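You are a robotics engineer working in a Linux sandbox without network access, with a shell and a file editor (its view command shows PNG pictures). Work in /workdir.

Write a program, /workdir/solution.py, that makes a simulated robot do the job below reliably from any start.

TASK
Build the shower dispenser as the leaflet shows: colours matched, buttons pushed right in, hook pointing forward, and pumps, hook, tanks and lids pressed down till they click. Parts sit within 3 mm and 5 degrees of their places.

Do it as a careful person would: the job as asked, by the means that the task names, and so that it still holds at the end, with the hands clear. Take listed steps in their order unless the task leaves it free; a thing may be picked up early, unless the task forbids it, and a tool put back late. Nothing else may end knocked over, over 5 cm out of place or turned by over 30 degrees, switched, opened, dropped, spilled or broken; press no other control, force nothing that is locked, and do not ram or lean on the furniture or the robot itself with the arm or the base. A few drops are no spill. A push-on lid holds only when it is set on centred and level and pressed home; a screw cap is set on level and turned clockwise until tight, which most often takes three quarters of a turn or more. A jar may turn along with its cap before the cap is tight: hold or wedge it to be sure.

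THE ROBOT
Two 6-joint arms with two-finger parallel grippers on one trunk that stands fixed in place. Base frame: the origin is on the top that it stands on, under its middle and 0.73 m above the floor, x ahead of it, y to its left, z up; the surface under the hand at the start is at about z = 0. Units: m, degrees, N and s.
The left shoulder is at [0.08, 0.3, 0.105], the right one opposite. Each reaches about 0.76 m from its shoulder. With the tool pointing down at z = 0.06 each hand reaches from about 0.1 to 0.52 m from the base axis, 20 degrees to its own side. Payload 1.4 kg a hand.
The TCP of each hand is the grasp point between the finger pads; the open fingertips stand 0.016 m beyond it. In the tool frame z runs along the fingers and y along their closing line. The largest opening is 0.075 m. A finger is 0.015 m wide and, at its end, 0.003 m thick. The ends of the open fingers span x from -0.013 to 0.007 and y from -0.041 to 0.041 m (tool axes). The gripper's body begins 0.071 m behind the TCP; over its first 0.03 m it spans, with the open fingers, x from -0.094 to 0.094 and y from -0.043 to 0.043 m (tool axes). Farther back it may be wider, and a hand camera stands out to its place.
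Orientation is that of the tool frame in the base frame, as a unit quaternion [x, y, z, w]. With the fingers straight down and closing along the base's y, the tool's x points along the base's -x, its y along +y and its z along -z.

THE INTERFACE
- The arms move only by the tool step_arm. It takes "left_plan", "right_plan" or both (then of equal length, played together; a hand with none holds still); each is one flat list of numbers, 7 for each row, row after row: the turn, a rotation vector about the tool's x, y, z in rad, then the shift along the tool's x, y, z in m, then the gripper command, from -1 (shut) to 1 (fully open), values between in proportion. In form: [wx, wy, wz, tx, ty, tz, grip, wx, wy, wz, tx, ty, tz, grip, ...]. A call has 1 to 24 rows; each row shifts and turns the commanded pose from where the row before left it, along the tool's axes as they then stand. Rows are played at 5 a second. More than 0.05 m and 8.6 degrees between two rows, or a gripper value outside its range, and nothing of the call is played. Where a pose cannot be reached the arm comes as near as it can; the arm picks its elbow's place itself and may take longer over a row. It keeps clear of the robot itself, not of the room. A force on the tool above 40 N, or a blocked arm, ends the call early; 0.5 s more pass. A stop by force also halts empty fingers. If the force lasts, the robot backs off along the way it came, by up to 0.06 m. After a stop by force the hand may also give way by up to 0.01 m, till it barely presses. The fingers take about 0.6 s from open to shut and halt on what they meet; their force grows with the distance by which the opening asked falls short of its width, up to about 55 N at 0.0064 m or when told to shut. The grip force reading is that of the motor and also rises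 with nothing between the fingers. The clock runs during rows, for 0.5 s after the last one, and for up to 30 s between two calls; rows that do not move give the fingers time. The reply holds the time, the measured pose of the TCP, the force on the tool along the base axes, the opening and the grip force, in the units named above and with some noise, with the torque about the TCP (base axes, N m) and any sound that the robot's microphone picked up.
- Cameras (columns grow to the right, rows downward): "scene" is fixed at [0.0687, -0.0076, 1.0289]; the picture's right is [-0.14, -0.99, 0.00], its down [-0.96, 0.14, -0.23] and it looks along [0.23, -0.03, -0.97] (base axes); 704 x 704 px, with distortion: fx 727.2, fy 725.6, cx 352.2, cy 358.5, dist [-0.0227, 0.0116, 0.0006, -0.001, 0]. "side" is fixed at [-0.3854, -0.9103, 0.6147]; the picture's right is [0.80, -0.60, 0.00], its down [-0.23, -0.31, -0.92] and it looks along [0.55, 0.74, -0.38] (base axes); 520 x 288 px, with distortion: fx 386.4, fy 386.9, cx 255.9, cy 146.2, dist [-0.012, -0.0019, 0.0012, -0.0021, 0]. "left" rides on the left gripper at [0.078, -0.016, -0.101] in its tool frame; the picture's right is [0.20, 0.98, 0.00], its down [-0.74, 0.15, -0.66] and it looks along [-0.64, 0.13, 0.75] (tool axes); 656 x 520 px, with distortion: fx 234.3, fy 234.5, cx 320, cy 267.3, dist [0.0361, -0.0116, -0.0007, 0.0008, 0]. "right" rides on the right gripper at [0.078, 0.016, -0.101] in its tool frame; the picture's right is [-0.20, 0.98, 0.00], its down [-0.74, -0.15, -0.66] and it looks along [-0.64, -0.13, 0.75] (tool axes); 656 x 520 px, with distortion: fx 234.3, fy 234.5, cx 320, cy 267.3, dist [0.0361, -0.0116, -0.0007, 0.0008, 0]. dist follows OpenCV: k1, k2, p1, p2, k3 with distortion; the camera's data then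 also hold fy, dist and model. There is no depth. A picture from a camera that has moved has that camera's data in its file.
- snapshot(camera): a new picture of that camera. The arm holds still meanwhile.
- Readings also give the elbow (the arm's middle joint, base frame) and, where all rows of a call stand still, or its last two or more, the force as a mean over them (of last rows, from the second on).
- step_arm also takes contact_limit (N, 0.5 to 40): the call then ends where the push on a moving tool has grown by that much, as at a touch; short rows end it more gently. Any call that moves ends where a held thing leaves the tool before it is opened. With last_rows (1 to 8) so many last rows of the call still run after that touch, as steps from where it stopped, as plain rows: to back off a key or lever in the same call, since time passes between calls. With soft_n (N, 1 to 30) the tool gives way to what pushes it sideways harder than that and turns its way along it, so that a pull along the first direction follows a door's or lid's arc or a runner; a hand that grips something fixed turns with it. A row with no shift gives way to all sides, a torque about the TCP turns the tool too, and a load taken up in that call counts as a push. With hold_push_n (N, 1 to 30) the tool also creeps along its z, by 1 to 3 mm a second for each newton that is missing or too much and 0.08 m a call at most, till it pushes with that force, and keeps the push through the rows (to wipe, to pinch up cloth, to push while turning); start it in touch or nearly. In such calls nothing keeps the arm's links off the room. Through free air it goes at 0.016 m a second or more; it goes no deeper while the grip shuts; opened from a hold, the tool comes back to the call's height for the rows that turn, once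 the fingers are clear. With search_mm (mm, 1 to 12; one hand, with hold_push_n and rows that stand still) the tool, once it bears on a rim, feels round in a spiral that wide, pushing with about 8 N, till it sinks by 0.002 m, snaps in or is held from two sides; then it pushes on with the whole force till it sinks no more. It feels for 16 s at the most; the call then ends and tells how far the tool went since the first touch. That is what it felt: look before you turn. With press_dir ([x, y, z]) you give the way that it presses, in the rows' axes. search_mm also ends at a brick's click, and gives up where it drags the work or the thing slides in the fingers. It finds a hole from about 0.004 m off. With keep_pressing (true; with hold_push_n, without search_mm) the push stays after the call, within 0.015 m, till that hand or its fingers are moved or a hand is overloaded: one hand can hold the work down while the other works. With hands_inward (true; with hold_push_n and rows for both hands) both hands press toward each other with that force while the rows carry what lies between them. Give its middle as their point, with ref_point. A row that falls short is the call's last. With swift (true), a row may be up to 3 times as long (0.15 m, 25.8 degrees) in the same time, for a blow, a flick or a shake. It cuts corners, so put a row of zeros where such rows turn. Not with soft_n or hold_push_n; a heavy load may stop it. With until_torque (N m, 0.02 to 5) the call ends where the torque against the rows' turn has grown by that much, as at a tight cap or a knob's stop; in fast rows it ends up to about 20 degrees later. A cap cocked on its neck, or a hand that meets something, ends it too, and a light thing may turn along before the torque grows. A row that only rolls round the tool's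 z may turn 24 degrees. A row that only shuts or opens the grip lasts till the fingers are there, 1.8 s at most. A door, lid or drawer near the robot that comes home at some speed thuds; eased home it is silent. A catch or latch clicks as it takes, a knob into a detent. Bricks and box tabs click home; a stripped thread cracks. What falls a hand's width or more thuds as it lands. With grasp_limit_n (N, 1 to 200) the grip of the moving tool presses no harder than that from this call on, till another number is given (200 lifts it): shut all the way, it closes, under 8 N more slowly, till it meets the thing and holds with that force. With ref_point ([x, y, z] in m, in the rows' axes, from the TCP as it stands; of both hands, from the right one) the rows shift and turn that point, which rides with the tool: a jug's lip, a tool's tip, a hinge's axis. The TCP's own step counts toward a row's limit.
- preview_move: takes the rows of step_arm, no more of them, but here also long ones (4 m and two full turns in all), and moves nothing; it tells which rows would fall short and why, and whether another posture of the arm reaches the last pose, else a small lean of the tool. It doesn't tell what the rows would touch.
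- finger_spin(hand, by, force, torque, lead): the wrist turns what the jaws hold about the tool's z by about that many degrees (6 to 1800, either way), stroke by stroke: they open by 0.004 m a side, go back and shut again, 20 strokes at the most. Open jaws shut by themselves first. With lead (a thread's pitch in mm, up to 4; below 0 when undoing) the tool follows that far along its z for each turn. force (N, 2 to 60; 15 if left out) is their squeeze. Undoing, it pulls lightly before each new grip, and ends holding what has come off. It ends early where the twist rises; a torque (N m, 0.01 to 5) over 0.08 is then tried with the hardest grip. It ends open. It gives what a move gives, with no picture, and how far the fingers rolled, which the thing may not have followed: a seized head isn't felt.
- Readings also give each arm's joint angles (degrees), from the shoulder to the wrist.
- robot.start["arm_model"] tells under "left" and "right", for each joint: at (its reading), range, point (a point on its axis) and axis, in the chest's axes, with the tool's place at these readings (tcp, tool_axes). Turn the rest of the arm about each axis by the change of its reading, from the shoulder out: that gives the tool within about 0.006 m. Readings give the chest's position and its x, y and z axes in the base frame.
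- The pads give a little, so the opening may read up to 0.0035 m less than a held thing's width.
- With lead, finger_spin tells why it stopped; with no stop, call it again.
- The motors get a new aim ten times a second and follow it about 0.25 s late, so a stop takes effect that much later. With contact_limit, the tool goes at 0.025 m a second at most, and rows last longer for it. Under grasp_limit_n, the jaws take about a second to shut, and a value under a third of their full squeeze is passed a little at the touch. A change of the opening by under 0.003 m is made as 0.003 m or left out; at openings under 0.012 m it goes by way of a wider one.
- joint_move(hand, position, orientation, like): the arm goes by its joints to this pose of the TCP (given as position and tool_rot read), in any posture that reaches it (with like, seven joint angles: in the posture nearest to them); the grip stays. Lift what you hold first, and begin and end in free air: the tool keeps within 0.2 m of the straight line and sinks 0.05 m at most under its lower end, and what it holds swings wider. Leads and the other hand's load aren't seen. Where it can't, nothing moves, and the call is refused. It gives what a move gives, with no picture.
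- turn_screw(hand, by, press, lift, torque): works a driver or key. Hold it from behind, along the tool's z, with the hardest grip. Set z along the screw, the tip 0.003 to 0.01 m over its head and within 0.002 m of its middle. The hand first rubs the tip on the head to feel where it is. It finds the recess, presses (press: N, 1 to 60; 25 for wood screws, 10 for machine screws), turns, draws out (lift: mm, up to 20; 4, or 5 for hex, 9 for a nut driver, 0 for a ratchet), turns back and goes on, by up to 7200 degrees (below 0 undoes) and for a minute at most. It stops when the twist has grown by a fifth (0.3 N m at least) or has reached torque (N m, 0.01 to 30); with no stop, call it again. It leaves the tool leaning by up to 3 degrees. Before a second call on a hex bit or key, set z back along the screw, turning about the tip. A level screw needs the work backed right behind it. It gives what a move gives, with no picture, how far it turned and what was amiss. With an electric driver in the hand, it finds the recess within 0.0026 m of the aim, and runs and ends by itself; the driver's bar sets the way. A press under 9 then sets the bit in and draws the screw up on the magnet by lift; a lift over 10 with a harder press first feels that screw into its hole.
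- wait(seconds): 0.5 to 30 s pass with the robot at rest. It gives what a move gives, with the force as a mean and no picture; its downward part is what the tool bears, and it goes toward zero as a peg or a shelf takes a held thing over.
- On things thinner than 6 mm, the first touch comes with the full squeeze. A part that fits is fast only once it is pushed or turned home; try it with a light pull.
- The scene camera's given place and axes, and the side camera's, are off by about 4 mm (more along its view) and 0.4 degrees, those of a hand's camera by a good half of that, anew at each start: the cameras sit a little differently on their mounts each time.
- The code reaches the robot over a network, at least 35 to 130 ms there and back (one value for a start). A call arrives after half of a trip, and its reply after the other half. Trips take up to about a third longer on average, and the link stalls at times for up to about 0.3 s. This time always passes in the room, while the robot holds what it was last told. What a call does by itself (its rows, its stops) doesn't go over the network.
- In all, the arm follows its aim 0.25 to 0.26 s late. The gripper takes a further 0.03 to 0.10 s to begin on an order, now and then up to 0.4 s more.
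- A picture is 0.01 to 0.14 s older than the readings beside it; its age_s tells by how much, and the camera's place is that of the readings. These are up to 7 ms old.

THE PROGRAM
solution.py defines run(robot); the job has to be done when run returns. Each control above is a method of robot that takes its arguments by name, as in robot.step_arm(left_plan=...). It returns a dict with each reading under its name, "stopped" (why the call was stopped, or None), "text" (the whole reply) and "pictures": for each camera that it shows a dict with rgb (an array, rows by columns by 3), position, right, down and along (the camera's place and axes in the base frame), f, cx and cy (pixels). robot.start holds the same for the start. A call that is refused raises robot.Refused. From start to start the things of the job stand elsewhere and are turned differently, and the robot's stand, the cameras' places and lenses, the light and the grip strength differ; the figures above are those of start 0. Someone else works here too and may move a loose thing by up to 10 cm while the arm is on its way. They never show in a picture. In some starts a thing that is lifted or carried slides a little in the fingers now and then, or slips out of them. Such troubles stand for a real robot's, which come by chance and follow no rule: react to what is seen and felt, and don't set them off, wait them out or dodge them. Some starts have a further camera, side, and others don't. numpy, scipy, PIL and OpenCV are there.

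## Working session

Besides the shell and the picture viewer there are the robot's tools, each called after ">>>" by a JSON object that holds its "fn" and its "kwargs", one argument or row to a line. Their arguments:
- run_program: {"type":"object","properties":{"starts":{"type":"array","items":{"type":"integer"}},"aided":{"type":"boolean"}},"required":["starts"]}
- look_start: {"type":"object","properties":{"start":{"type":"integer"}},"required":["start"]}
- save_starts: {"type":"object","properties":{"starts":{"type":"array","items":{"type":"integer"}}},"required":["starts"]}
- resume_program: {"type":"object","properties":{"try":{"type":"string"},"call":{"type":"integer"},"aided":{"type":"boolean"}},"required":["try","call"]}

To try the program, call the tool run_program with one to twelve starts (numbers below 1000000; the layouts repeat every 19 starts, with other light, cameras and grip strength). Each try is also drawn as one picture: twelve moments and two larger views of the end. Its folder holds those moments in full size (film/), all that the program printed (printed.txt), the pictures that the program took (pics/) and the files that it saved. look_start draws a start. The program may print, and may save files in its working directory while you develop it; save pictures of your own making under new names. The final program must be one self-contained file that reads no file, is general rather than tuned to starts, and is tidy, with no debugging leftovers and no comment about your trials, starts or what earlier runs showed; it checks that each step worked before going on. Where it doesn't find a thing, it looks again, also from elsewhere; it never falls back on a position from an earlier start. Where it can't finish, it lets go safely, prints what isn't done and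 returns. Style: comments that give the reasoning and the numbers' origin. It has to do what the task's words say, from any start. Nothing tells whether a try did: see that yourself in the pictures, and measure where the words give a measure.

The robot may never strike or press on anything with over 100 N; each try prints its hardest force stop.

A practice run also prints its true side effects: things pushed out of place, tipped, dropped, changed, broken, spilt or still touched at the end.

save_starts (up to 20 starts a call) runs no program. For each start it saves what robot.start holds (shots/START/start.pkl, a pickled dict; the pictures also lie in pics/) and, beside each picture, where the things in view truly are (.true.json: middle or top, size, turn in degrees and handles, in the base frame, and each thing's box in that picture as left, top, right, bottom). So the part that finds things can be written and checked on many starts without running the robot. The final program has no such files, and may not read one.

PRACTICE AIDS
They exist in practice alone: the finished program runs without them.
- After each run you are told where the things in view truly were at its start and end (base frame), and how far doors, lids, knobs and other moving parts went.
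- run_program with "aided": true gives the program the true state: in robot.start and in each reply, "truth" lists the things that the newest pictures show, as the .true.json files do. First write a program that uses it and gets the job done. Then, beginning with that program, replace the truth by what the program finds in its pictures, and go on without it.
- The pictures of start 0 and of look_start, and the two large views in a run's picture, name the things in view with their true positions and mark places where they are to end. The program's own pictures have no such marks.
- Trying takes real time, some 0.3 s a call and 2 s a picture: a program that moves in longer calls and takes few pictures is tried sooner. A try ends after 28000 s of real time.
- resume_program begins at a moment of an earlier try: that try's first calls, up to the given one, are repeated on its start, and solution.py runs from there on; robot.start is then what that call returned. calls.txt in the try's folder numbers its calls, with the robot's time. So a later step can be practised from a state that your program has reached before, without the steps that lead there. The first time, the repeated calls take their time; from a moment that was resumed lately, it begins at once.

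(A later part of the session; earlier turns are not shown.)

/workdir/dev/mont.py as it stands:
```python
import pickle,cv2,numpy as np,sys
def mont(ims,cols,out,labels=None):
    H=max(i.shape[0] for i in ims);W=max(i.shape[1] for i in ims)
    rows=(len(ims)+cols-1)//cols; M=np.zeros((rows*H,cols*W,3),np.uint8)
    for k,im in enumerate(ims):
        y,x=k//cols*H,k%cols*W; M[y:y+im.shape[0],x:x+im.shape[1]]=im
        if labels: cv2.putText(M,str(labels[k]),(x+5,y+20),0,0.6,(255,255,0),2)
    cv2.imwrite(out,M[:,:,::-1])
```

```bash
cd /workdir; cat src/a_geometry.py src/b_shapes.py
```

```text
"""Builds the shower dispenser in the leaflet's order: pumps, buttons, hook, tanks, lids.

The arms' readings are off by far more than the parts have play, so the work is done by sight:

- Every thing has a small model of its edges, which is fitted to the pictures. The dispenser
  body is the landmark. Each picture of it corrects a running estimate of the arm's errors, and
  each picture of a held part tells how that lies in the fingers.
- A planner picks the hand and the grasp. If no grasp fits both a part's place and its seat, the
  part is set down on the way and taken anew.
- A part is lined up over its seat, put in lightly, let go, looked at, and then pressed harder
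  step by step until its catch is heard.
- A step that fails its check raises Trouble: the hand backs off, and the job looks and plans anew.

The numbers: sizes of the kit, its jig and the hand are measured from pictures; the arm's lengths
are those of its model; its friction and stiffness follow from its readings against its commands;
row lengths, force limits and sizes of errors come from the robot's description.
"""

import contextlib
import itertools
from dataclasses import dataclass

import cv2
import numpy as np
from scipy.sparse.csgraph import dijkstra
from scipy.spatial import ConvexHull
from scipy.spatial.transform import Rotation

MM, DEG = 0.001, np.pi / 180
X, Y, Z = np.eye(3)


# --------------------------------------------------------------------------
# Rigid motions. Poses are 4 x 4 matrices; all of these also take stacks.
# --------------------------------------------------------------------------

def rigid(turn=np.eye(3), place=np.zeros(3)):
    turn, place = np.asarray(turn, float), np.asarray(place, float)
    pose = np.zeros(np.broadcast_shapes(turn.shape[:-2], place.shape[:-1]) + (4, 4))
    pose[..., :3, :3], pose[..., :3, 3], pose[..., 3, 3] = turn, place, 1
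    return pose


def shift(by):
    return rigid(place=by)


def spin(vector):
    """The pose that turns by a rotation vector."""
    vector = np.asarray(vector, float)
    turn = Rotation.from_rotvec(vector.reshape(-1, 3)).as_matrix()
    return rigid(turn.reshape(vector.shape[:-1] + (3, 3)))


def about(axis, radians):
    return spin(np.multiply.outer(radians, axis))


def inverse(pose):
    turn = np.swapaxes(pose[..., :3, :3], -1, -2)
    return rigid(turn, -(turn @ pose[..., :3, 3:])[..., 0])


def twist(six):
    """The pose of a rotation vector and a shift, given as six numbers."""
    six = np.asarray(six, float)
    return shift(six[..., 3:]) @ spin(six[..., :3])


def untwist(pose):
    vector = Rotation.from_matrix(pose[..., :3, :3].reshape(-1, 3, 3)).as_rotvec()
    return np.concatenate([vector.reshape(pose.shape[:-2] + (3,)), pose[..., :3, 3]], -1)


def carry(pose, points):
    """Points (n x 3) of a frame, as seen from outside it."""
    return points @ np.swapaxes(pose[..., :3, :3], -1, -2) + pose[..., None, :3, 3]


def length(vectors):
    return np.linalg.norm(vectors, axis=-1)


def unit(vectors):
    vectors = np.asarray(vectors, float)
    return vectors / (length(vectors)[..., None] + 1e-12)


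def across(vector, axis):
    """The length of a vector's part at right angles to an axis."""
    return length(np.cross(vector, axis))


def between(a, b):
    """The angle between two unit vectors."""
    return np.arccos(np.clip((a * b).sum(-1), -1, 1))


def apart(a, b):
    """The distance and the angle between two poses."""
    step = untwist(inverse(a) @ b)
    return length(step[..., 3:]), length(step[..., :3])


def spread(degrees, millimetres):
    """Standard deviations of a pose, from one or three numbers of each kind."""
    return np.r_[np.broadcast_to(degrees, 3) * DEG, np.broadcast_to(millimetres, 3) * MM]


# --------------------------------------------------------------------------
# The arms. Joints: base yaw, shoulder, elbow, wrist pitch, wrist tilt, roll,
# signed alike for both arms. The lengths are those of robot.start["arm_model"].
# --------------------------------------------------------------------------

SIDE = {"left": 1, "right": -1}
SHOULDER_OUT, UPPER_ARM, FOREARM, WRIST = 0.020, 0.264, 0.2522, 0.074
FOREARM_BEND = 13.76 * DEG
TOOL = np.array([0.044, 0, 0.1663])  # the TCP, from where the tilt and roll axes cross
# The base could swing farther, but there is no work behind the robot.
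# The elbow and the tilt also keep off the angles at which the arm loses a freedom.
LOWEST = np.array([-125, -88, 32, -88, -78, -118]) * DEG
HIGHEST = np.array([125, 118, 175, 88, 78, 118]) * DEG
FULL_GAP = 0.075
STIFFNESS = np.array([80, 80, 80, 10, 10, 10])  # N m per radian: the force read against the lag
MOST_LEAD = 10 * DEG                            # with a larger lag the arm counts as blocked


def links(base, q):
    """The frames of the upper arm, forearm, wrist and tool at joint angles q."""
    q = np.asarray(q, float)
    upper = (shift(base) @ about(Z, q[..., 0]) @ shift(SHOULDER_OUT * X)
             @ about(Y, q[..., 1]))
    fore = upper @ shift(UPPER_ARM * Z) @ about(Y, q[..., 2] - FOREARM_BEND)
    wrist = fore @ shift(FOREARM * Z) @ about(Y, q[..., 3] + FOREARM_BEND)
    tool = wrist @ shift(WRIST * Z) @ about(X, q[..., 4]) @ about(Z, q[..., 5]) @ shift(TOOL)
    return upper, fore, wrist, tool


def forward(base, q):
    return links(base, q)[3]


def solve(base, pose):
    """Joint angles, elbow up, for tool poses; NaN where the arm is too short."""
    turn = pose[..., :3, :3]
    crossing = pose[..., :3, 3] - turn @ TOOL - base
    yaw = np.arctan2(crossing[..., 1], crossing[..., 0])
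    cos, sin = np.cos(yaw)[..., None], np.sin(yaw)[..., None]
    outward = cos * turn[..., 0, :] + sin * turn[..., 1, :]
    sideways = cos * turn[..., 1, :] - sin * turn[..., 0, :]
    pitch = (np.arctan2(outward[..., 2], turn[..., 2, 2]) + np.pi / 2) % (2 * np.pi) - np.pi / 2
    tilt = -np.arcsin(np.clip(sideways[..., 2], -1, 1))
    roll = np.arctan2(sideways[..., 0], sideways[..., 1])
    out = length(crossing[..., :2]) - SHOULDER_OUT - WRIST * np.sin(pitch)
    up = crossing[..., 2] - WRIST * np.cos(pitch)
    bend = (out ** 2 + up ** 2 - UPPER_ARM ** 2 - FOREARM ** 2) / (2 * UPPER_ARM * FOREARM)
    bend = np.arccos(np.where(abs(bend) <= 1, bend, np.nan))
    shoulder = np.arctan2(out, up) - np.arctan2(FOREARM * np.sin(bend),
                                                UPPER_ARM + FOREARM * np.cos(bend))
    elbow = bend + FOREARM_BEND
    return np.stack([yaw, shoulder, elbow, pitch - shoulder - elbow, tilt, roll], -1)


def jacobian(q):
    """The tool's twist, in its own axes, for a small turn of each joint."""
    return untwist(inverse(forward(X, q)) @ forward(X, q + 1e-5 * np.eye(6))).T / 1e-5


def leads(q, point, force):
    """How far each joint's aim must lead for a point of the tool to push with a force."""
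    moved = carry(forward(X, q[..., None, :] + 1e-5 * np.eye(7, 6)), point[..., None, None, :])[..., 0, :]
    return (moved[..., :6, :] - moved[..., 6:, :]) @ force / 1e-5 / STIFFNESS


def limit_gap(q):
    """The angle left to the nearest limit; below zero if out of reach."""
    q = np.asarray(q, float)
    lean = np.sin(np.cumsum(q[..., 1:4], -1) - [0, FOREARM_BEND, 0])
    out = SHOULDER_OUT + lean @ [UPPER_ARM, FOREARM, WRIST]
    # With the wrist over the base's axis, the base's angle is undefined: stay 6 cm in front.
    gap = np.minimum(np.minimum(q - LOWEST, HIGHEST - q).min(-1), (out - 0.06) / 0.3)
    return np.nan_to_num(gap, nan=-1)


# --------------------------------------------------------------------------
# Shapes of the kit, as edges to look for. Sizes are in mm, measured from
# close-ups. In every part's frame z is up and -x the front when it is built in.
# --------------------------------------------------------------------------

COLOURS = ("blue", "pink", "green")
LOOKS = COLOURS + ("light", "dark", "grey", "black", "brown", "yellow", "barrel", "nozzle", "crease")


class Shape:
    """Sample points on edges, each with the look of its inner side, and convex solids."""

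    def __init__(self, spacing, chrome=False):
        self.spacing, self.chrome = spacing, chrome
        self.rows, self.solids, self.corners = [], [], np.zeros((0, 3))

    def edge(self, a, b, look, face, inward=None, hidden=(0, 0, 0)):
        """Seen while `face` is turned to the camera and `hidden` is not."""
        a, b = np.asarray(a, float), np.asarray(b, float)
        along, count = unit(b - a), max(1, round(length(b - a) / self.spacing))
        inward = np.cross(face, along) if inward is None else inward
        for share in (np.arange(count) + 0.5) / count:
            self.rows.append([*(a + share * (b - a)) * MM, *along, *unit(inward), *face, *hidden,
                              LOOKS.index(look)])

    def patch(self, outline, look):
        """A flat mark; its outline runs anticlockwise as seen from outside."""
        face = unit(np.cross(outline[1] - outline[0], outline[2] - outline[1]))
        for a, b in zip(outline, np.roll(outline, -1, 0)):
            self.edge(a, b, look, face)

    def solid(self, points, look=None, where=lambda middle: True):
        """A convex solid: it hides what is behind it, and shows its silhouette."""
        hull = ConvexHull(points)
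        self.solids.append(np.unique(hull.equations.round(6), axis=0) * [1, 1, 1, MM])
        self.corners = np.vstack([self.corners, points[hull.vertices] * MM])
        for corners, plane, beside in zip(hull.simplices, hull.equations, hull.neighbors):
            for k, other in enumerate(hull.equations[beside, :3]):
                a, b = points[np.delete(corners, k)]
                if look and plane[:3] @ other < 0.9999 and where((a + b) / 2):
                    self.edge(a, b, look, plane[:3], -plane[:3] - other, other)

    def finish(self):
        table = np.array(self.rows).reshape(-1, 16)
        self.points, self.along, self.inward, self.face, self.hidden = np.hsplit(table[:, :15], 5)
        self.look = table[:, 15].astype(int)
        return self

    def joined(self, members):
        """This shape with others at their poses. Their pale edges are left out, as too faint."""
        whole = Shape(0)
        whole.rows, whole.solids = list(self.rows), list(self.solids)
        for shape, pose in members:
            ways = [way @ pose[:3, :3].T for way in (shape.along, shape.inward, shape.face, shape.hidden)]
            rows = np.hstack([carry(pose, shape.points), *ways, shape.look[:, None]])
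            whole.rows += [row for row, look in zip(rows, shape.look) if LOOKS[look] in COLOURS + ("dark", "brown")]
            whole.solids += [planes @ inverse(pose) for planes in shape.solids]
        return whole.finish()


def ring(radius, z, sides=24):
    angle = np.arange(sides) * 2 * np.pi / sides
    return np.c_[radius * np.cos(angle), radius * np.sin(angle), np.full(sides, z)]


def rounded(half, radius, z):
    """A square with round corners."""
    angle = np.array([0, 30, 60, 90]) * DEG
    return np.array([[(half - radius) * sx + radius * np.cos(a + k * np.pi / 2),
                      (half - radius) * sy + radius * np.sin(a + k * np.pi / 2), z]
                     for k, (sx, sy) in enumerate([(1, 1), (-1, 1), (-1, -1), (1, -1)])
                     for a in angle])


def oblong(middle, u, v):
    return np.array([middle - u - v, middle + u - v, middle + u + v, middle - u + v])


def block(low, high):
    return np.array(list(itertools.product(*zip(low, high))), float)


def rod(a, b, radius):
    along = unit(np.subtract(b, a))
    circle = ring(radius, 0, 12) @ np.array([Y, np.cross(along, Y), along])
    return np.vstack([circle + a, circle + b])


def pump_shape():
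    shape = Shape(3)
    shape.solid(np.vstack([ring(10.3, -23), ring(11.8, -21), ring(11.8, 6.3)]), "barrel")
    shape.solid(np.vstack([ring(9, 6.3), ring(9, 19.3), ring(6.1, 23)]), "nozzle")
    shape.patch(ring(9, 6.3, 18), "light")   # the nozzle's foot
    shape.patch(ring(3.75, 23, 16), "dark")  # its bore
    return shape.finish()


def button_shape(colour):
    shape = Shape(3)
    half = np.array([19.0, 18.0, 11.0])
    shape.solid(np.vstack([block(cut - half, half - cut) for cut in 1.2 * (1 - np.eye(3))]), colour)
    for a, b in itertools.combinations([X, Y, Z, -X, -Y, -Z], 2):
        if a @ b == 0:
            middle, along = (a + b) * (half - 0.55), np.cross(a, b) * (half - 3)
            shape.edge(middle - along, middle + along, "crease", a - b / 9, b - a, a / 9 - b)
    return shape.finish()


def lid_shape(colour):
    shape = Shape(3)
    shape.solid(np.vstack([rounded(27, 7.5, -3), rounded(27, 7.5, 7), rounded(24.5, 5, 9)]), colour)
    shape.solid(np.vstack([rounded(21, 4, -9), rounded(23, 4, -3)]))
    return shape.finish()


def tank_shape(colour):
    """Clear walls, with a band round the foot and a label on every side."""
    shape = Shape(4)
    band = (-43.5, -25.5)
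    shape.solid(np.vstack([rounded(27, 7, -47.5), rounded(27, 7, 47.5)]), "grey",
                where=lambda middle: not band[0] < middle[2] < band[1])
    for out in (X, Y, -X, -Y):
        side = np.cross(Z, out)
        shape.patch(oblong(27.3 * out + 4.5 * Z, 18.9 * side, 22.5 * Z), colour)
        for z, inward in zip(band, (Z, -Z)):
            middle = 27.2 * out + z * Z
            shape.edge(middle - 20 * side, middle + 20 * side, colour, out, inward)
    return shape.finish()


def hook_shape():
    """A block and its wire."""
    shape, half = Shape(2.5, chrome=True), np.array([12, 8, 22])
    shape.solid(block(-half, half))
    for out in (X, Y, Z, -X, -Y, -Z):
        side = np.roll(out, 1)
        shape.patch(oblong(out * half, side * (half - 0.2), np.cross(out, side) * (half - 0.2)), "grey")
    for ends in ([[-12, 0, 12], [-30, 0, 12]], [[-30, 0, 12], [-34, 0, 24]]):  # its bright core only
        shape.solid(rod(*ends, 2.6), "grey", where=lambda middle: length(middle - np.mean(ends, 0)) < 3)
    shape.patch(rod(*ends, 3)[12:], "grey")  # its cut end
    return shape.finish()


# The body's frame lies on the table under the middle of its outline.
BOARD_TOP, JIG_TOP, DECK, FRONT, PLATE_TOP = 12, 20, 62, -40.5, 102
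BAY = {"blue": 77, "pink": 13, "green": -51}  # y of each colour's column
HOLE_X, SLOT, WINDOW_Z = 7.5, np.array([4.5, -97.5, DECK]), 38


def body_shape():
    shape = Shape(4)
    for colour, y in BAY.items():
        shape.patch(oblong(np.array([-29.5, y, DECK]), 7 * X, 28 * Y), colour)
        shape.patch(ring(12.5, DECK) + [HOLE_X, y, 0], "dark")
        shape.patch(oblong(np.array([FRONT, y, WINDOW_Z]), -18.5 * Y, 11.5 * Z), "dark")
        shape.patch(oblong(np.array([FRONT, y, 55.8]), -28 * Y, 4.4 * Z), colour)
    shape.patch(oblong(SLOT, 12.5 * X, 8.5 * Y), "dark")
    shape.edge([-40.6, 106, DECK], [-40.6, -106, DECK], "light", Z)
    shape.edge([-36, -111.1, DECK], [36, -111.1, DECK], "light", Z)
    shape.edge([34, 111.1, DECK], [-36, 111.1, DECK], "light", Z)
    shape.edge([40.6, -106, DECK], [40.6, -86, DECK], "light", Z)
    shape.edge([40.5, -85, 101.6], [40.5, 107, 101.6], "grey", Z)
    shape.solid(block([FRONT, -111, BOARD_TOP], [40.5, 111, DECK]))
    shape.solid(block([36.5, -85, DECK], [40.5, 107, 101.6]))
    return shape.finish()


def board_shape():
    """Its outline, far out, steadies the tilt of a view."""
    shape = Shape(12)
    shape.patch(block([-133.4, -345.3, 0], [142.3, 371.2, 11.4])[[1, 5, 7, 3]], "brown")
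    return shape.finish()


def leaflet_shape():
    """The card in its own frame: it stands on the y axis and faces -x."""
    shape = Shape(10)
    shape.patch(oblong(152 * Z, -210 * Y, 151 * Z), "grey")
    shape.solid(block([0, -210, 0], [3, 210, 304]))
    shape.spacing = 4
    for colour, y in zip(COLOURS, (-122, -148, -174)):  # the lids in the plan view
        shape.patch(oblong(np.array([0, y, 69]), -11 * Y, 12 * Z), colour)
    return shape.finish()


def finger_shape(gap):
    """Both fingers in the tool frame, as their own camera sees them."""
    shape = Shape(2)
    to_camera = unit([0.6, 0, -0.8])
    for side in (1, -1):
        def at(x, y, z):
            return np.array([x, side * (y + gap / MM / 2), z])
        shape.edge(at(5.7, 3.1, 15), at(5.8, 7.5, -11), "dark", to_camera, -side * Y)
        shape.edge(at(5.8, 7.5, -11), at(6, 21.6, -45), "dark", to_camera, -side * Y)
        for _ in range(3):
            shape.edge(at(5.7, 0.6, 16.2), at(5.7, 2.2, 16.2), "dark", to_camera, -Z)
        shape.edge(at(-9, -0.15, 12), at(-38, 1.05, -21), "dark", to_camera, side * Y)
        for corners in ([(5.7, 0, 16.2), (5.7, 3, 16.2), (-6, 0, 16.2), (-6, 3, 16.2),
                         (6, 0, -11), (6, 7.5, -11), (-29, 0, -11), (-29, 7.5, -11)],
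                        [(6, 0, -11), (6, 7.5, -11), (-29, 0, -11), (-29, 7.5, -11),
                         (7, 2, -68), (7, 30, -62), (-75, 2, -62), (-75, 30, -62)]):
            shape.solid(np.array([at(*corner) for corner in corners]))
    shape.solid(block([-95, -70, -110], [10, 70, -64]))
    return shape.finish()
```

```bash
cd /workdir; cat src/c_vision.py src/d_space.py src/e_kit.py
```

```text
# --------------------------------------------------------------------------
# Vision: fitting a shape's edges to pictures.
# --------------------------------------------------------------------------

def soft(value, width):
    return 1 / (1 + np.exp(np.clip(-value / width, -20, 20)))


def sample(image, pixels):
    """Bilinear look-up of an n x m array of pixels."""
    return cv2.remap(image, pixels.astype(np.float32), None, cv2.INTER_LINEAR,
                     borderMode=cv2.BORDER_REPLICATE)


def given_pose(picture):
    axes = np.array([picture["right"], picture["down"], picture["along"]]).T
    return rigid(Rotation.from_matrix(axes).as_matrix(), picture["position"])


class View:
    """A picture, its camera's pose, and how much each pixel has each look."""

    def __init__(self, picture, pose, solids=()):
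        self.pose, self.solids = pose, list(solids)
        self.rgb = picture["rgb"].astype(np.float32)
        self.focal = np.array([picture["f"], picture.get("fy", picture["f"])])
        self.centre = np.array([picture["cx"], picture["cy"]])
        self.lens = np.array(picture.get("dist", np.zeros(5)), float)
        self.size = np.array(self.rgb.shape[1::-1])
        # Ratios of the channels stay put when the light changes. As logarithms
        # (red / green, blue / green), the board is at (0.31, -0.16).
        red, green, blue = np.log(cv2.GaussianBlur(self.rgb, (0, 0), 0.7) + 8).transpose(2, 0, 1)
        u, v, level = red - green, blue - green, (red + green + blue) / 3
        board = (abs(u - 0.31) < 0.12) & (abs(v + 0.16) < 0.12) & (abs(level - 4.45) < 0.45)
        middle = 4.5
        if board.mean() > 0.02:
            u, v = u - np.median(u[board]) + 0.31, v - np.median(v[board]) - 0.16
            middle = np.median(level[board])
        # The limits lie between white (0.05, 0) and each colour with the lamp's glare on it.
        rosy = u + 0.1 * soft(red - np.log(256), 0.01)  # where red is at its top, there is more of it
        tints = np.array([np.minimum(v - u - 0.16, -u - 0.03), np.minimum(rosy - 0.15, rosy + 1.5 * v - 0.26),
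                          np.minimum(-u, -v) - 0.06])
        grey = soft(0.23 - u + v, 0.05) * soft(-tints.max(0), 0.035)
        # A part tints the white beside it, so its own fuller colour must count for more.
        colours = list(soft(tints, 0.035) * np.clip(0.7 + tints, 0.7, 1.2))
        bright = soft(level - middle - 0.2, 0.1)
        brown = soft(u - 0.22, 0.03) * soft(-v, 0.03) * soft(middle + 0.5 - level, 0.1)
        # A pump is told from the board by its hue, and from grey things by its brightness.
        black, white = grey * (1 - bright), grey * bright
        self.looks = np.array(colours + [2 * level, -2 * level, grey, black, brown, soft(-v - 0.8, 0.05),
                                         0.8 * (black - level), 0.5 * (white + grey + level), 2 * level],
                              np.float32)
        # How much a step in brightness, either way, counts for an edge of each look.
        self.blind = 1.0 * (np.array(LOOKS) == "crease")
        self.foreign = np.zeros(self.size[::-1], np.uint8)  # where the robot's arms may show

    def project(self, points):
        local = (points - self.pose[:3, 3]) @ self.pose[:3, :3]
        flat = local[..., :2] / np.maximum(local[..., 2:], 0.01)
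        x, y = flat[..., 0], flat[..., 1]
        k1, k2, p1, p2, k3 = self.lens
        r2 = np.minimum(x * x + y * y, 3.6)  # the lens model folds back beyond the corners
        gain = 1 + r2 * (k1 + r2 * (k2 + r2 * k3))
        bent = np.stack([x * gain + 2 * p1 * x * y + p2 * (r2 + 2 * x * x),
                         y * gain + 2 * p2 * x * y + p1 * (r2 + 2 * y * y)], -1)
        return bent * self.focal + self.centre

    def at_height(self, pixels, z):
        """Where the rays of these pixels meet a level plane."""
        flat = cv2.undistortPoints(((pixels - self.centre) / self.focal).reshape(-1, 1, 2),
                                   np.eye(3), self.lens)[:, 0]
        rays = np.c_[flat, np.ones(len(flat))] @ self.pose[:3, :3].T
        eye = self.pose[:3, 3]
        return eye + rays * ((z - eye[2]) / np.minimum(rays[:, 2], -1e-3))[:, None]

    def scale(self, point):
        """Pixels per metre at a point."""
        return self.focal[0] / np.maximum((point - self.pose[:3, 3]) @ self.pose[:3, 2], 0.03)

    def outline(self, corners):
        """A mask of what a convex thing with these corners covers."""
        pairs = np.array(list(itertools.combinations(corners, 2)))
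        points = np.linspace(pairs[:, 0], pairs[:, 1], 12).reshape(-1, 3)
        points = points[unit(points - self.pose[:3, 3]) @ self.pose[:3, 2] > 0.3]
        mask = np.zeros(self.size[::-1], np.uint8)
        if len(points) > 2:
            cv2.fillConvexPoly(mask, cv2.convexHull(np.rint(self.project(points)).astype(np.int32)), 1)
        return mask

    def blobs(self, look, z, allowed, least=0.5):
        """Patches of a look, laid on a level plane: their points and areas."""
        mask = (self.looks[LOOKS.index(look)] > least).astype(np.uint8) & allowed
        mask = cv2.morphologyEx(mask, cv2.MORPH_OPEN, np.ones((3, 3), np.uint8))
        for contour in cv2.findContours(mask, cv2.RETR_LIST, cv2.CHAIN_APPROX_NONE)[0]:
            if cv2.contourArea(contour, oriented=True) < 0:  # the others are holes
                points = self.at_height(contour[:, 0].astype(float), z)
                yield points, cv2.contourArea(points[:, :2].astype(np.float32))

    def sees(self, points, solids=()):
        """Which points are in the picture, with no solid in front of them."""
        pixels, eye = self.project(points), self.pose[:3, 3]
        seen = ((pixels > 3) & (pixels < self.size - 4)).all(1)
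        seen &= (points - eye) @ self.pose[:3, 2] > 0.02
        for planes in self.solids + list(solids):
            start = planes[:, :3] @ eye + planes[:, 3]
            rate = (points[seen] - eye) @ planes[:, :3].T
            share = -start / np.where(abs(rate) < 1e-12, 1e-12, rate)
            enter = np.where(rate < 0, share, 0).max(1)
            leave = np.where(rate >= 0, share, 1).min(1)
            seen[seen] = np.maximum(enter, 0) >= np.minimum(leave, 1)
        return seen

    def edges(self, shape, pose, solids=()):
        """The edge samples in sight: numbers, points, pixels and inward normals."""
        to_eye = unit(carry(inverse(pose), self.pose[None, :3, 3]) - shape.points)
        least = np.where(shape.hidden.any(1), 0, 0.15)  # marks blur at a grazing angle
        # An edge seen end on covers few pixels, so it keeps only as few of its samples.
        kept = np.arange(len(least)) * 0.618 % 1 < 1.25 * across(shape.along, to_eye)
        facing = (shape.face * to_eye).sum(1)
        if shape.chrome and not self.blind.all():  # by its hue, a face that mirrors the board is board
            kept &= shape.hidden.any(1) | ((2 * facing[:, None] * shape.face - to_eye) @ pose[2, :3] > 0)
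        index = np.flatnonzero(kept & (facing > least) & ((shape.hidden * to_eye).sum(1) <= 0))
        points = carry(pose, shape.points[index])
        seen = self.sees(points, list(solids) + placed(shape, pose, -0.4 * MM))
        index, points = index[seen], points[seen]
        pixels = self.project(points)
        along, inward = (self.project(points + 1e-4 * way[index] @ pose[:3, :3].T) - pixels
                         for way in (shape.along, shape.inward))
        normals = unit(along[:, ::-1] * [-1, 1])
        return index, points, pixels, normals * np.sign((normals * inward).sum(1))[:, None]

    def contrast(self, looks, pixels, normals, reach):
        """How much more of its look lies inside each edge than outside it."""
        inner, outer = (np.clip(np.rint(pixels + way * reach * normals), 0, self.size - 1).astype(int)
                        for way in (1, -1))
        step = self.looks[looks, inner[..., 1], inner[..., 0]] - self.looks[looks, outer[..., 1], outer[..., 0]]
        if self.blind[looks].any():
            plain = self.looks[-1, inner[..., 1], inner[..., 0]] - self.looks[-1, outer[..., 1], outer[..., 0]]
            step = np.where(self.blind[looks], np.maximum(step, self.blind[looks] * np.minimum(abs(plain), 1)), step)
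        return np.clip(step, -0.5, 1)

    def support(self, shape, pose, solids):
        """A coarse count of the edge samples that are borne out."""
        index, _, pixels, normals = self.edges(shape, pose, solids)
        return self.contrast(shape.look[index], pixels, normals, max(2, 2.5 * MM * self.scale(pose[:3, 3]))).sum()

    def search(self, looks, pixels, normals, reach):
        """The offset of the best edge along each normal, and its strength (0 to 1)."""
        offsets = np.arange(-round(2 * reach), round(2 * reach) + 1) / 2
        line = pixels[:, None] + offsets[:, None] * normals[:, None]
        across = normals[:, None]
        step = length(sample(self.rgb, line + across / 2) - sample(self.rgb, line - across / 2))
        # A bright colour bleeds 2 px into a dark ground, but a narrow mark must be sampled nearer.
        match = np.sort([self.contrast(looks[:, None], line, across, r) for r in (1.6, 2.6, 3.6)], 0)[1:].mean(0)
        strength = np.clip(1.3 * match, 0, 1) * np.minimum(1.3 * step / (step + 10), 1)
        peak = (step[:, 1:-1] >= step[:, 2:]) & (step[:, 1:-1] > step[:, :-2])
        strength = strength[:, 1:-1] * peak
        best = (strength * np.exp(-0.5 * (offsets[1:-1] / reach) ** 2)).argmax(1)
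        row = np.arange(len(best))
        a, b, c = (step[row, best + k] for k in range(3))
        fine = np.clip(0.5 * (a - c) / np.minimum(a - 2 * b + c, -1e-6), -1, 1)
        return offsets[best + 1] + fine / 2, strength[row, best]

    def slopes(self, points, normals, frame):
        """Pixels that each edge moves along its normal for a twist in `frame`."""
        local = (points - self.pose[:3, 3]) @ self.pose[:3, :3]
        pull = normals * self.focal / local[:, 2:]
        pull = np.c_[pull, -(pull * local[:, :2]).sum(1) / local[:, 2]]
        pull = pull @ self.pose[:3, :3].T @ frame[:3, :3]
        return np.c_[np.cross(carry(inverse(frame), points), pull), pull]


def placed(shape, pose, grow=1.5 * MM):
    """A shape's solids at a pose, as planes."""
    back = inverse(pose)
    return [planes @ back - [0, 0, 0, grow] for planes in shape.solids]


@dataclass
class Fit:
    pose: np.ndarray
    score: float        # the share of the edges in sight that were found in place
    count: int          # edge samples in sight
    weight: np.ndarray  # what the pictures tell of a twist in the fit's frame (1 / covariance)

    @property
    def merit(self):
        """The edges explained, beyond the 0.3 of them that chance may give."""
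        return (self.score - 0.3) * self.count


def fit(views, shape, guess, sigma, frame=None, solids=()):
    """The pose of a shape that is off `guess` by about `sigma`, a twist in `frame`."""
    frame = shift(guess[:3, 3]) if frame is None else frame
    local = inverse(frame) @ guess
    rng = np.random.default_rng(0)

    def sightings(six):
        pose = frame @ twist(six) @ local
        found = [(view, *view.edges(shape, pose, solids)) for view in views]
        return [entry for entry in found if len(entry[1])]

    def doubt(found, sigma):
        """By how many pixels the edges may be off."""
        return max([np.sqrt(((view.slopes(points, normals, frame) * sigma) ** 2).sum(1).mean())
                    for view, _, points, _, normals in found], default=0)

    # Far off, nearest edges mislead: draw poses and keep the best, in rounds.
    six, width = np.zeros(6), sigma
    found = sightings(six)
    for _ in range(7):
        off = doubt(found, width)
        if off < 1.5:
            break
        draws = six + width * np.r_[np.zeros((1, 6)), rng.normal(size=(300, 6))]
        poses, merit = frame @ twist(draws) @ local, -0.7 * ((draws / sigma) ** 2).sum(1)
        for view, index, points, _, normals in found:
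            pick = rng.permutation(len(index))[:200]
            pixels = view.project(carry(poses, shape.points[index[pick]]))
            widest = np.maximum(5 * MM * view.scale(points[pick, None]), 5)  # within the narrower marks
            for reach in (2, np.clip(off / 2, 3, widest)):
                merit += view.contrast(shape.look[index[pick]], pixels, normals[pick], reach).sum(1) / 2
        best = draws[np.argsort(-merit)[:15]]
        six, width = best[:7].mean(0), 0.25 * width + 0.75 * best.std(0)
        found = sightings(six)

    # Then Gauss-Newton on the distances to the edges, searching ever nearer.
    weight, hits = np.zeros((6, 6)), [np.zeros(0)]
    for reach in (6, 4, 3, 2.5, 2, 2):
        if not found:
            break
        # Close by, the 0.25 mm to which a shape is known count for more than the blur.
        coarse = np.concatenate([np.hypot(0.95, 0.35 * MM * view.scale(points))
                                 for view, _, points, _, _ in found])
        reach = min(reach, 2 + 2 * doubt(found, sigma))
        slope, offset, strength = (np.concatenate(column) for column in zip(*[
            (view.slopes(points, normals, frame),
             *view.search(shape.look[index], pixels, normals, reach * np.median(coarse) ** 2))
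            for view, index, points, pixels, normals in found]))
        slope, offset, step = slope / coarse[:, None], offset / coarse, np.zeros(6)
        for _ in range(4):
            miss = offset - slope @ step
            trust = strength / (1 + (miss / (reach / 4)) ** 2) / (reach / 3) ** 2
            weight = slope.T @ (trust[:, None] * slope)
            step = np.linalg.solve(weight + np.diag(sigma ** -2.0),
                                   slope.T @ (trust * offset) - six / sigma ** 2)
        hits = [strength * np.exp(-0.5 * ((offset - slope @ step) / 0.8) ** 2)]
        six = untwist(twist(step) @ twist(six))
        found = sightings(six)
    hits = hits[0]
    return Fit(frame @ twist(six) @ local, hits.sum() / max(len(hits), 1), len(hits), weight)


def sweep(view, shape, poses, span, solids=(), ways=(X, Y)):
    """Slide a shape along two ways from each pose; the best places, likeliest first."""
    step = 3 * MM if max(span) < 0.06 else 5 * MM
    slides = np.stack(np.meshgrid(*(np.arange(-s, s + MM, step) for s in span)), -1).reshape(-1, 2)
    results = []
    for pose in poses:
        index, points, pixels, normals = view.edges(shape, pose, solids)
        if len(index) < 12:
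            continue
        pick = np.unique(np.linspace(0, len(index) - 1, 90).astype(int))
        rates = np.array([view.project(points[pick] + MM * way) - pixels[pick] for way in ways]) / MM
        moved = pixels[pick] + np.tensordot(slides, rates, 1)
        reach = max(2, step * view.scale(pose[:3, 3]))
        merit = view.contrast(shape.look[index[pick]], moved, normals[pick], reach).mean(1)
        # Of two equal matches, the one that explains more edges is the likelier.
        results.append((merit.max() * len(index) ** 0.3, shift(slides[merit.argmax()] @ ways) @ pose))
    return [pose for _, pose in sorted(results, key=lambda result: -result[0])]


# --------------------------------------------------------------------------
# Room to move: the arm is a set of balls, and everything else a set of boxes.
# --------------------------------------------------------------------------

def hand_balls():
    """Rows of x, y, z, radius in the tool frame, and which finger carries each ball."""
    rows = []
    # A finger is a wedge. Along its slanting back edge the balls lie close together,
    # or a box's edge would pass between them.
    for k, z in enumerate((14.5, 11, 7, 3, -2, -6, -11, -16, -22, -35, -52)):
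        radius = np.interp(z, (-52, -11, 14.5), (25, 7.5, 3.3)) / 2
        back = np.interp(z, (-52, -22, 14.5), (-69, -38, -7))
        rows += [(x, side * radius, z, radius, side) for side in (1, -1)
                 for x in np.linspace(back + radius, 6 - radius, 1 if k in (1, 3, 5, 7) else 3)]
    # The rest is padded by 4 mm or more, as the pose is less sure far from the TCP.
    rows += [(x, y, -80, 21, 0) for x in (-78, -52, -27, -3) for y in (-26, 0, 26)]  # palm
    rows += [(-44, 0, z, 38, 0) for z in (-115, -145, -175)]                         # roll motor
    rows += [(x, 0, -118, 22, 0) for x in (15, 45)]                                  # camera's stalk
    rows = np.array(rows)
    return rows[:, :4] * MM, rows[:, 4]


HAND_BALLS, FINGER_OF_BALL = hand_balls()
FORE_BALLS = np.array([(0, 0, z, 0.045) for z in (0.1, 0.15, 0.2, 0.25)])
WRIST_BALLS = np.array([(x, 0, WRIST, 0.046) for x in (-0.06, -0.025, 0.01, 0.045)])
CAMERA_RADIUS = 26 * MM
NO_LOAD = np.zeros((0, 4))
LEVER = np.array([0.4, 0.4, 0.35, 0.25, 0.2, 0.1])  # about how far a radian moves the hand


def hand_points(gap):
    return HAND_BALLS[:, :3] + np.multiply.outer(np.multiply.outer(gap / 2, FINGER_OF_BALL), Y)


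def box(low, high, frame=np.eye(4)):
    """A box, as its middle's pose and half sizes, from two corners in mm."""
    low, high = np.multiply(low, MM), np.multiply(high, MM)
    return frame @ shift((low + high) / 2), (high - low) / 2


def box_gaps(points, radii, boxes):
    """The least gap between sets of balls (... x n x 3) and each box: ... x boxes."""
    flat = np.ascontiguousarray(points.reshape(-1, 3).T, np.float32)
    back = inverse(np.array([pose for pose, _ in boxes])).astype(np.float32)
    gaps = []
    for frame, (_, half) in zip(back, boxes):
        out = abs(frame[:3, :3] @ flat + frame[:3, 3:]) - half[:, None].astype(np.float32)
        gap = np.sqrt((np.maximum(out, 0) ** 2).sum(0)) + np.minimum(out.max(0), 0)
        gaps.append((gap.reshape(points.shape[:-1]) - radii).min(-1))
    return np.stack(gaps, -1)


def arm_balls(base, q, gap, load=NO_LOAD):
    """Middles and radii of the balls of a hand, its load, its wrist and its forearm."""
    _, fore, wrist, tool = links(base, q)
    groups = [(tool, hand_points(gap)), (tool, load[:, :3]), (wrist, WRIST_BALLS[:, :3]),
              (fore, FORE_BALLS[:, :3])]
    return (np.concatenate([carry(frame, middles) for frame, middles in groups], -2),
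            np.concatenate([HAND_BALLS, load, WRIST_BALLS, FORE_BALLS])[:, 3])


def route(start, goal, room, rng):
    """Joint waypoints from start to goal, or None: a roadmap whose edges are tried lazily.

    room(q) gives the gap to each obstacle.
    """
    def far(a, b):
        return length((a - b) * LEVER)

    ends = np.array([start, goal])
    at_ends, least = room(ends), min(limit_gap(ends).min(), 0)
    at_ends = np.minimum(at_ends, np.maximum(at_ends.min(1, keepdims=True), 10 * MM)) - 2 * MM

    def free(q):
        # 25 mm cover the sag and the corners that the lagging arm cuts. The ends may
        # have less, and from there the room must grow.
        need = (at_ends + 0.12 * far(q[:, None], ends)[..., None]).min(1)
        return (room(q) >= np.minimum(need, 25 * MM)).all(1) & (limit_gap(q) >= least)

    if free(np.linspace(start, goal, int(far(start, goal) / 0.012) + 2)).all():
        return ends
    share = np.clip(rng.uniform(-0.3, 1.3, (500, 1)), 0, 1)
    noise = rng.normal([0, -0.6, -0.3, 0.3, 0, 0], 0.6, (500, 6)) * rng.uniform(0.1, 0.9, (500, 1))
    nodes = np.clip(start + share * (goal - start) + noise, LOWEST + 3 * DEG, HIGHEST - 3 * DEG)
    nodes = np.vstack([ends, nodes[free(nodes)][:120]])
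    cost, tried = far(nodes[:, None], nodes) + 0.03, set()
    for _ in range(600):
        before = dijkstra(cost, indices=0, return_predecessors=True)[1]
        chain = [1]
        while chain[0] > 0:
            chain.insert(0, before[chain[0]])
        if chain[0] < 0:
            break
        for a, b in sorted(set(zip(chain, chain[1:])) - tried):
            tried.add((a, b))
            if not free(np.linspace(nodes[a], nodes[b], int(cost[a, b] / 0.012))).all():
                cost[a, b] = cost[b, a] = np.inf
                break
        else:
            return nodes[chain]
    return None


# --------------------------------------------------------------------------
# The kit: how each kind of part can lie, can be held, and goes in.
# --------------------------------------------------------------------------

PAD = 10 * MM  # the spot of the pads that is put on a part, along the tool's z
UPRIGHT, ON_BACK, UPSIDE_DOWN = about(Y, np.array([0, 90, 180]) * DEG)
ON_LEFT, ON_RIGHT = about(X, np.array([-90, 90]) * DEG)
FLIPS = spin(np.pi * np.array([0 * X, X, Y, Z]))  # the turns after which a box fills the same room


class Kind:
    """Lengths are given in mm, and turns in degrees.

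    boxes:  corners of the boxes that the part fills, its main one first
    twins:  the turns that leave it the same
    rests:  how it can lie, each with the turn about z after which that repeats, and a cost
            for being set down so: none for the usual ways, much for those that it only falls in
    grips:  closing axis, point between the pads, and a cost for being less good
    seat:   its middle when home, in the body's frame, with y counted from its column
    way:    the direction in which it goes in
    travel: how far it goes in
    entries: the ways to put it in, the best first: how much of its travel it goes in
            the fingers, and the points by which it comes, counted back from the mouth
    stays:  how far it must be in to stay when it is let go
    slack:  how far beside its seat the play and the chamfers still guide it in
    """

    def __init__(self, name, shape, boxes, twins, rests, grips, seat, way, travel, entries, stays, slack):
        self.name, self.shape, self.twins, self.rests = name, shape, twins, rests
        self.corners = shape(COLOURS[0]).corners
        self.boxes = [box(*corners) for corners in boxes]
        self.half, self.way = self.boxes[0][1], way
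        self.seat, self.travel = np.multiply(seat, MM), travel * MM
        self.stays, self.slack = stays * MM, slack * MM
        self.entries = [(depth * MM, np.multiply(lead, MM)) for depth, lead in entries]
        self.nose = way * (abs(way) @ self.half)  # the middle of the end that goes in first
        self.balls = np.vstack([self.fill(*one) for one in self.boxes])
        holds, known = [], np.zeros((0, 4, 4))
        for axis, point, cost in grips:
            facing = rigid(np.array([np.cross(axis, np.roll(axis, 1)), axis, np.roll(axis, 1)]).T)
            width = 2 * self.half @ abs(axis)
            for angle in np.arange(0, 360, 10) * DEG:
                grasp = shift(np.multiply(point, MM)) @ facing @ about(Y, angle) @ shift(-PAD * Z)
                gaps = box_gaps(carry(grasp, hand_points(width + 2 * MM)), HAND_BALLS[:, 3], self.boxes)
                if gaps.min() > 0.5 * MM and (abs(known - grasp).max((1, 2)) > 1e-4).all():
                    holds.append((grasp, width, cost))
                    known = np.vstack([known, twins @ grasp])
        self.grasps, self.widths, self.costs = (np.array(column) for column in zip(*holds))

    @staticmethod
    def fill(pose, half):
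        """Balls that fill a box."""
        count = np.ceil(half / (14 * MM))
        middles = np.array(list(itertools.product(*((2 * np.arange(n) + 1) / n - 1 for n in count))))
        return np.c_[carry(pose, middles * half), np.full(len(middles), 0.85 * length(half / count))]

    def nearest_rest(self, pose):
        """The part's own axis that would point up if it settled from a pose, and that rest's cost."""
        ups = np.array([rest[2, :3] @ twin[:3, :3].T for rest, *_ in self.rests for twin in self.twins])
        best = (ups @ pose[2, :3]).argmax()
        return ups[best], self.rests[best // len(self.twins)][2]

    def lying(self, rest, period, step):
        """It rests this way at the origin, turned in steps."""
        return shift(-carry(rest, self.corners)[:, 2].min() * Z) @ about(Z, np.arange(0, period, step) * DEG) @ rest


def turns(count):
    return about(Z, np.arange(count) * 2 * np.pi / count)


PUMP = Kind("pump", lambda _: pump_shape(), [([-12, -12, -23], [12, 12, 23])], turns(24),
            rests=[(ON_BACK, 360, 0), (UPRIGHT, 1, 0)],
            grips=[(X, (0, 0, 0), 0), (Z, (0, 0, 0), 0.5), (-Z, (0, 0, 0), 0.5)],
            seat=(HOLE_X, 0, 55), way=-Z, travel=30, entries=[(10, [(0, 0, 25)])], stays=5, slack=2)
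BUTTON = Kind("button", button_shape, [([-19, -18, -11], [19, 18, 11])], FLIPS,
              rests=[(UPRIGHT, 180, 0), (ON_BACK, 180, 0.1), (ON_LEFT, 180, 0.1)],
              grips=[(Y, (-12, 0, 0), 0), (Y, (-14, 0, 5), 0.6), (Y, (-16, 0, 8), 1.5),
                     (X, (0, 0, 0), 0), (Z, (0, 0, 0), 0.1)],
              seat=(-37.5, 0, WINDOW_Z - 0.4), way=X, travel=22, stays=11.5, slack=1.7,
              entries=[(depth, [(-back, 0, 0), (-back, 0, 25)]) for depth, back in ((19, 17), (16, 10), (14, 9))])
HOOK = Kind("hook", lambda _: hook_shape(),
            [([-12, -8, -22], [12, 8, 22]), ([-33, -3, 9], [-12, 3, 15]), ([-37, -3, 9], [-28, 3, 25])],
            turns(1), rests=[(ON_LEFT, 360, 0), (ON_RIGHT, 360, 0), (UPRIGHT, 360, 0), (ON_BACK, 360, 0.1),
                             (about(Y, -58 * DEG), 360, np.inf), (about(Y, 176 * DEG), 360, np.inf)],  # on its wire
            grips=[(way * axis, point, cost) for way in (1, -1) for axis, point, cost in
                   ((Y, (0, 0, 8), 0), (X, (0, 3, -3), 0.1), (X, (0, -3, -3), 0.1), (Z, (2, 0, 0), 0.2))],
            seat=(SLOT[0], SLOT[1], 60), way=-Z, travel=24, entries=[(8, [(0, 0, 25)])], stays=4, slack=1.5)
TANK = Kind("tank", tank_shape, [([-27, -27, -47.5], [27, 27, 47.5])], turns(4),
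            rests=[(ON_BACK, 360, 0), (UPRIGHT, 90, 0), (UPSIDE_DOWN, 90, 0.1)],
            grips=[(X, (0, 0, z), cost) for z, cost in ((-28, 0.2), (-8, 0.05), (12, 0), (32, 0.05))],
            seat=(HOLE_X, 0, DECK + 47.5), way=-Z, travel=16, stays=8, slack=4,
            # The arm may sag by 8 mm on the way, and the tank's edge must pass over the nozzle.
            entries=[(16, [(-12, 0, high), (-65, 0, high + 6)]) for high in (20, 12)])
LID = Kind("lid", lid_shape, [([-27, -27, -9], [27, 27, 9])], turns(4),
           rests=[(UPRIGHT, 90, 0), (UPSIDE_DOWN, 90, np.inf), (ON_BACK, 360, 6)],
           grips=[(X, (0, 0, 6), 0), (X, (0, 0, 0), 1.5)],
           seat=(HOLE_X, 0, DECK + 98), way=-Z, travel=6, entries=[(4, [(0, 0, 22)])], stays=2, slack=2.3)
STEPS = (PUMP, BUTTON, HOOK, TANK, LID)  # the leaflet's order; its step 1 stands in the jig


class Part:
    def __init__(self, kind, colour=None):
        self.kind, self.colour, self.shape = kind, colour, kind.shape(colour)
        self.name = f"{colour} {kind.name}" if colour else kind.name
        self.pose = None     # None while it is held or not found
        self.seat = None     # the seat that it has been put into
        self.home = self.held = self.handled = self.jolted = False
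        self.bias = 0        # how much better a button must look turned by 90 degrees to be believed so
        self.attempts = self.presses = 0
        self.felt = 0        # how proud of its seat it felt at the last push

    def askew(self):
        """By how much it is turned in its seat. Only a tank can be, as it sits on a round nozzle."""
        return untwist(inverse(self.seat) @ self.pose)[2] * (self.kind is TANK)

    def arrive(self):
        self.home, self.pose = True, self.seat @ about(Z, self.askew())

    def boxes(self):
        return [(self.pose @ pose, half) for pose, half in self.kind.boxes]

    def corners(self):
        return carry(self.pose, self.shape.corners)
```

```bash
cd /workdir; ls runs/028_start1102 | head -20; grep -n -E "TIP|BODY" runs/028_start1102/trace.txt | cut -c1-200 | head -20; grep -n -E "TIP|BODY" runs/028_start1109/trace.txt | cut -c1-200 | head -8; cat dev/x5.py; cat dev/pm.py
```

```text
calls.txt
film
film.png
log.pkl
log1.pkl
log2.pkl
log3.pkl
pics
printed.txt
solution.py
st
trace.txt
480: 411  926.2 TIP left 0.34747114407119967
484: 419  953.0   BODY True 0.67 0.78 [ 0.04  5.89  0.02 -2.99  0.42 16.52]
553: 473 1079.5   BODY True 0.64 0.78 [ 0.02  5.86  0.01 -2.88  0.52 16.68]
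620: 529 1208.3   BODY True 0.63 0.78 [ 0.02  5.86 -0.02 -2.55  0.33 16.38]
635: 541 1238.2   BODY True 0.63 0.78 [ 0.00  5.86 -0.02 -2.55  0.29 16.38]
680: 574 1302.2   BODY True 0.60 0.79 [ 0.15  5.82  0.07 -2.41  0.52 16.22]
724: 606 1369.9   BODY True 0.59 0.80 [-0.00  5.94 -0.02 -2.61  0.31 16.34]
545: 474 1062.7 TIP left 0.34794843621164656
549: 485 1103.5   BODY True 0.67 0.79 [ 0.24  5.72  0.03 -1.53  0.64 12.54]
612: 532 1205.5   BODY True 0.64 0.78 [ 0.27  5.71  0.14 -2.63  0.74 16.07]
679: 588 1339.2   BODY True 0.62 0.76 [ 0.22  5.72  0.05 -2.10  0.37 16.06]
724: 621 1403.0   BODY True 0.59 0.77 [ 0.18  5.72  0.03 -2.07  0.36 16.01]
772: 653 1466.6   BODY True 0.57 0.79 [ 0.15  5.77  0.03 -2.05  0.34 15.76]
class Cap(BaseException): pass
def _cap(s,*a):
    if s.robot.time>2900: raise Cap()
wrap(Job,'attempt',before=_cap)
def run(robot):
    R=Rec(robot); _tr[:]=[open('trace.txt','w'),R]; job=_job[0]=Job(R); t0=time.time()
    T('START',time.strftime('%H:%M:%S'))
    try: job.work(); T('DONE')
    except BaseException: T(traceback.format_exc()); print('failed',traceback.format_exc().splitlines()[-1])
    try: job.finish(); job.picture('scene')
    except BaseException: T(traceback.format_exc())
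    T('END real %.0f cpu %.0f'%(time.time()-t0,time.process_time()))
"""pm.py RUN scale cols n1 n2 ...: montage of a run's own pictures"""
import sys,glob,cv2
from mont import mont
d='../runs/'+sys.argv[1]+'/pics/'; s=float(sys.argv[2]); ns=sys.argv[4:]
ims=[cv2.imread(glob.glob(d+'%03d_*.png'%int(n))[0])[:520,:656,::-1] for n in ns]
mont([cv2.resize(i,None,fx=s,fy=s,interpolation=cv2.INTER_AREA) for i in ims],int(sys.argv[3]),'../v/a.png',ns)
```

View /workdir/runs/028_start1102/film.png

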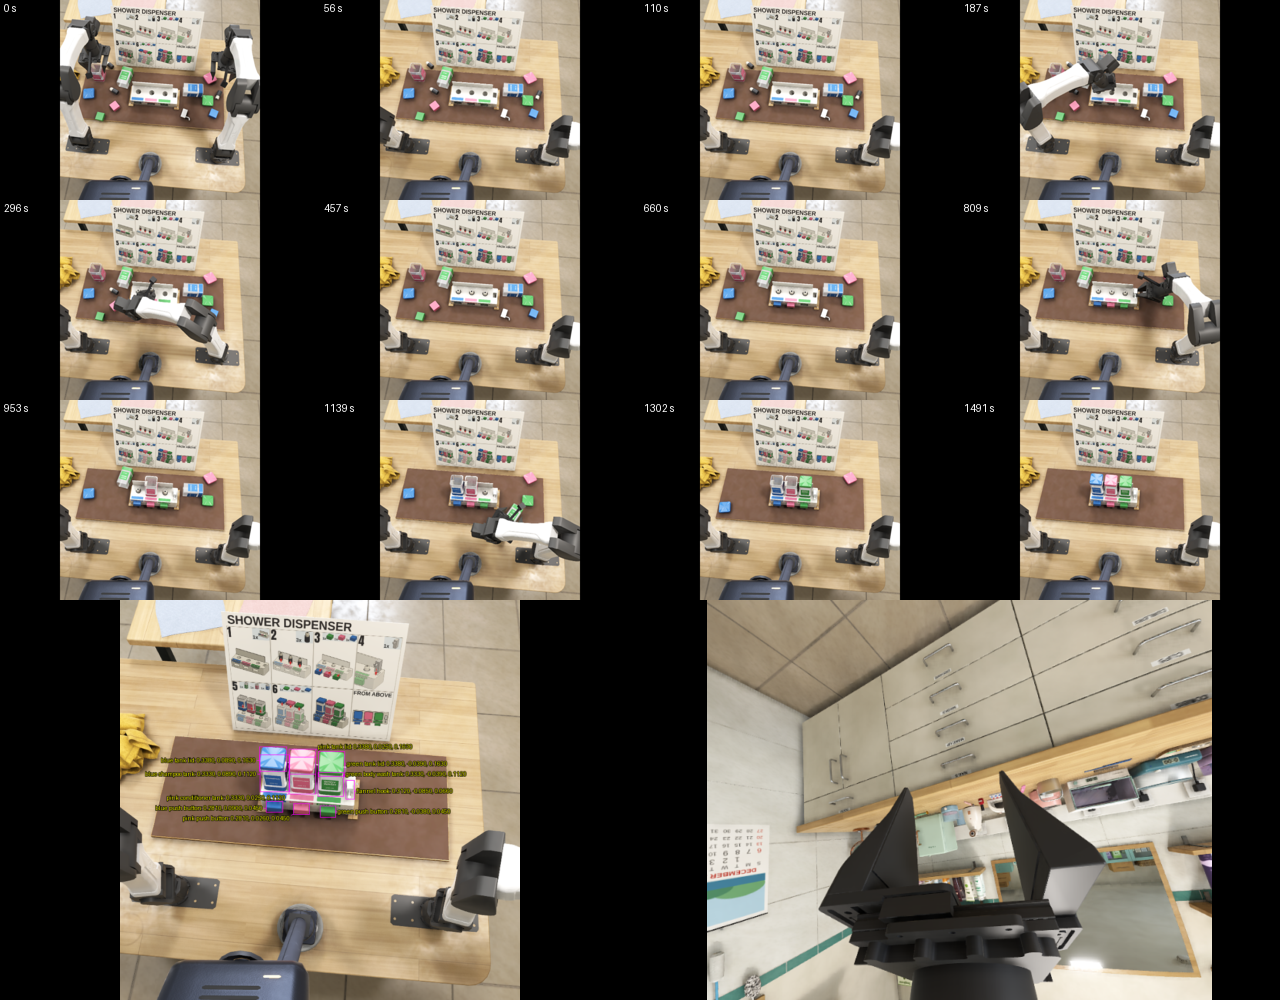

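```bash
cd /workdir; ls runs/028_start1102/film; python3 -c "
import cv2,numpy as np
a=cv2.imread('runs/028_start1102/film.png')[720:850,220:400]
b=cv2.imread('runs/028_start1103/film.png')[720:850,220:400]
cv2.imwrite('v/a.png',np.hstack([cv2.resize(x,None,fx=4,fy=4,interpolation=cv2.INTER_CUBIC) for x in (a,b)]))"
```

```text
00_0s.png
01_56s.png
02_110s.png
03_187s.png
04_296s.png
05_457s.png
06_660s.png
07_809s.png
08_953s.png
09_1139s.png
10_1302s.png
11_1491s.png
```

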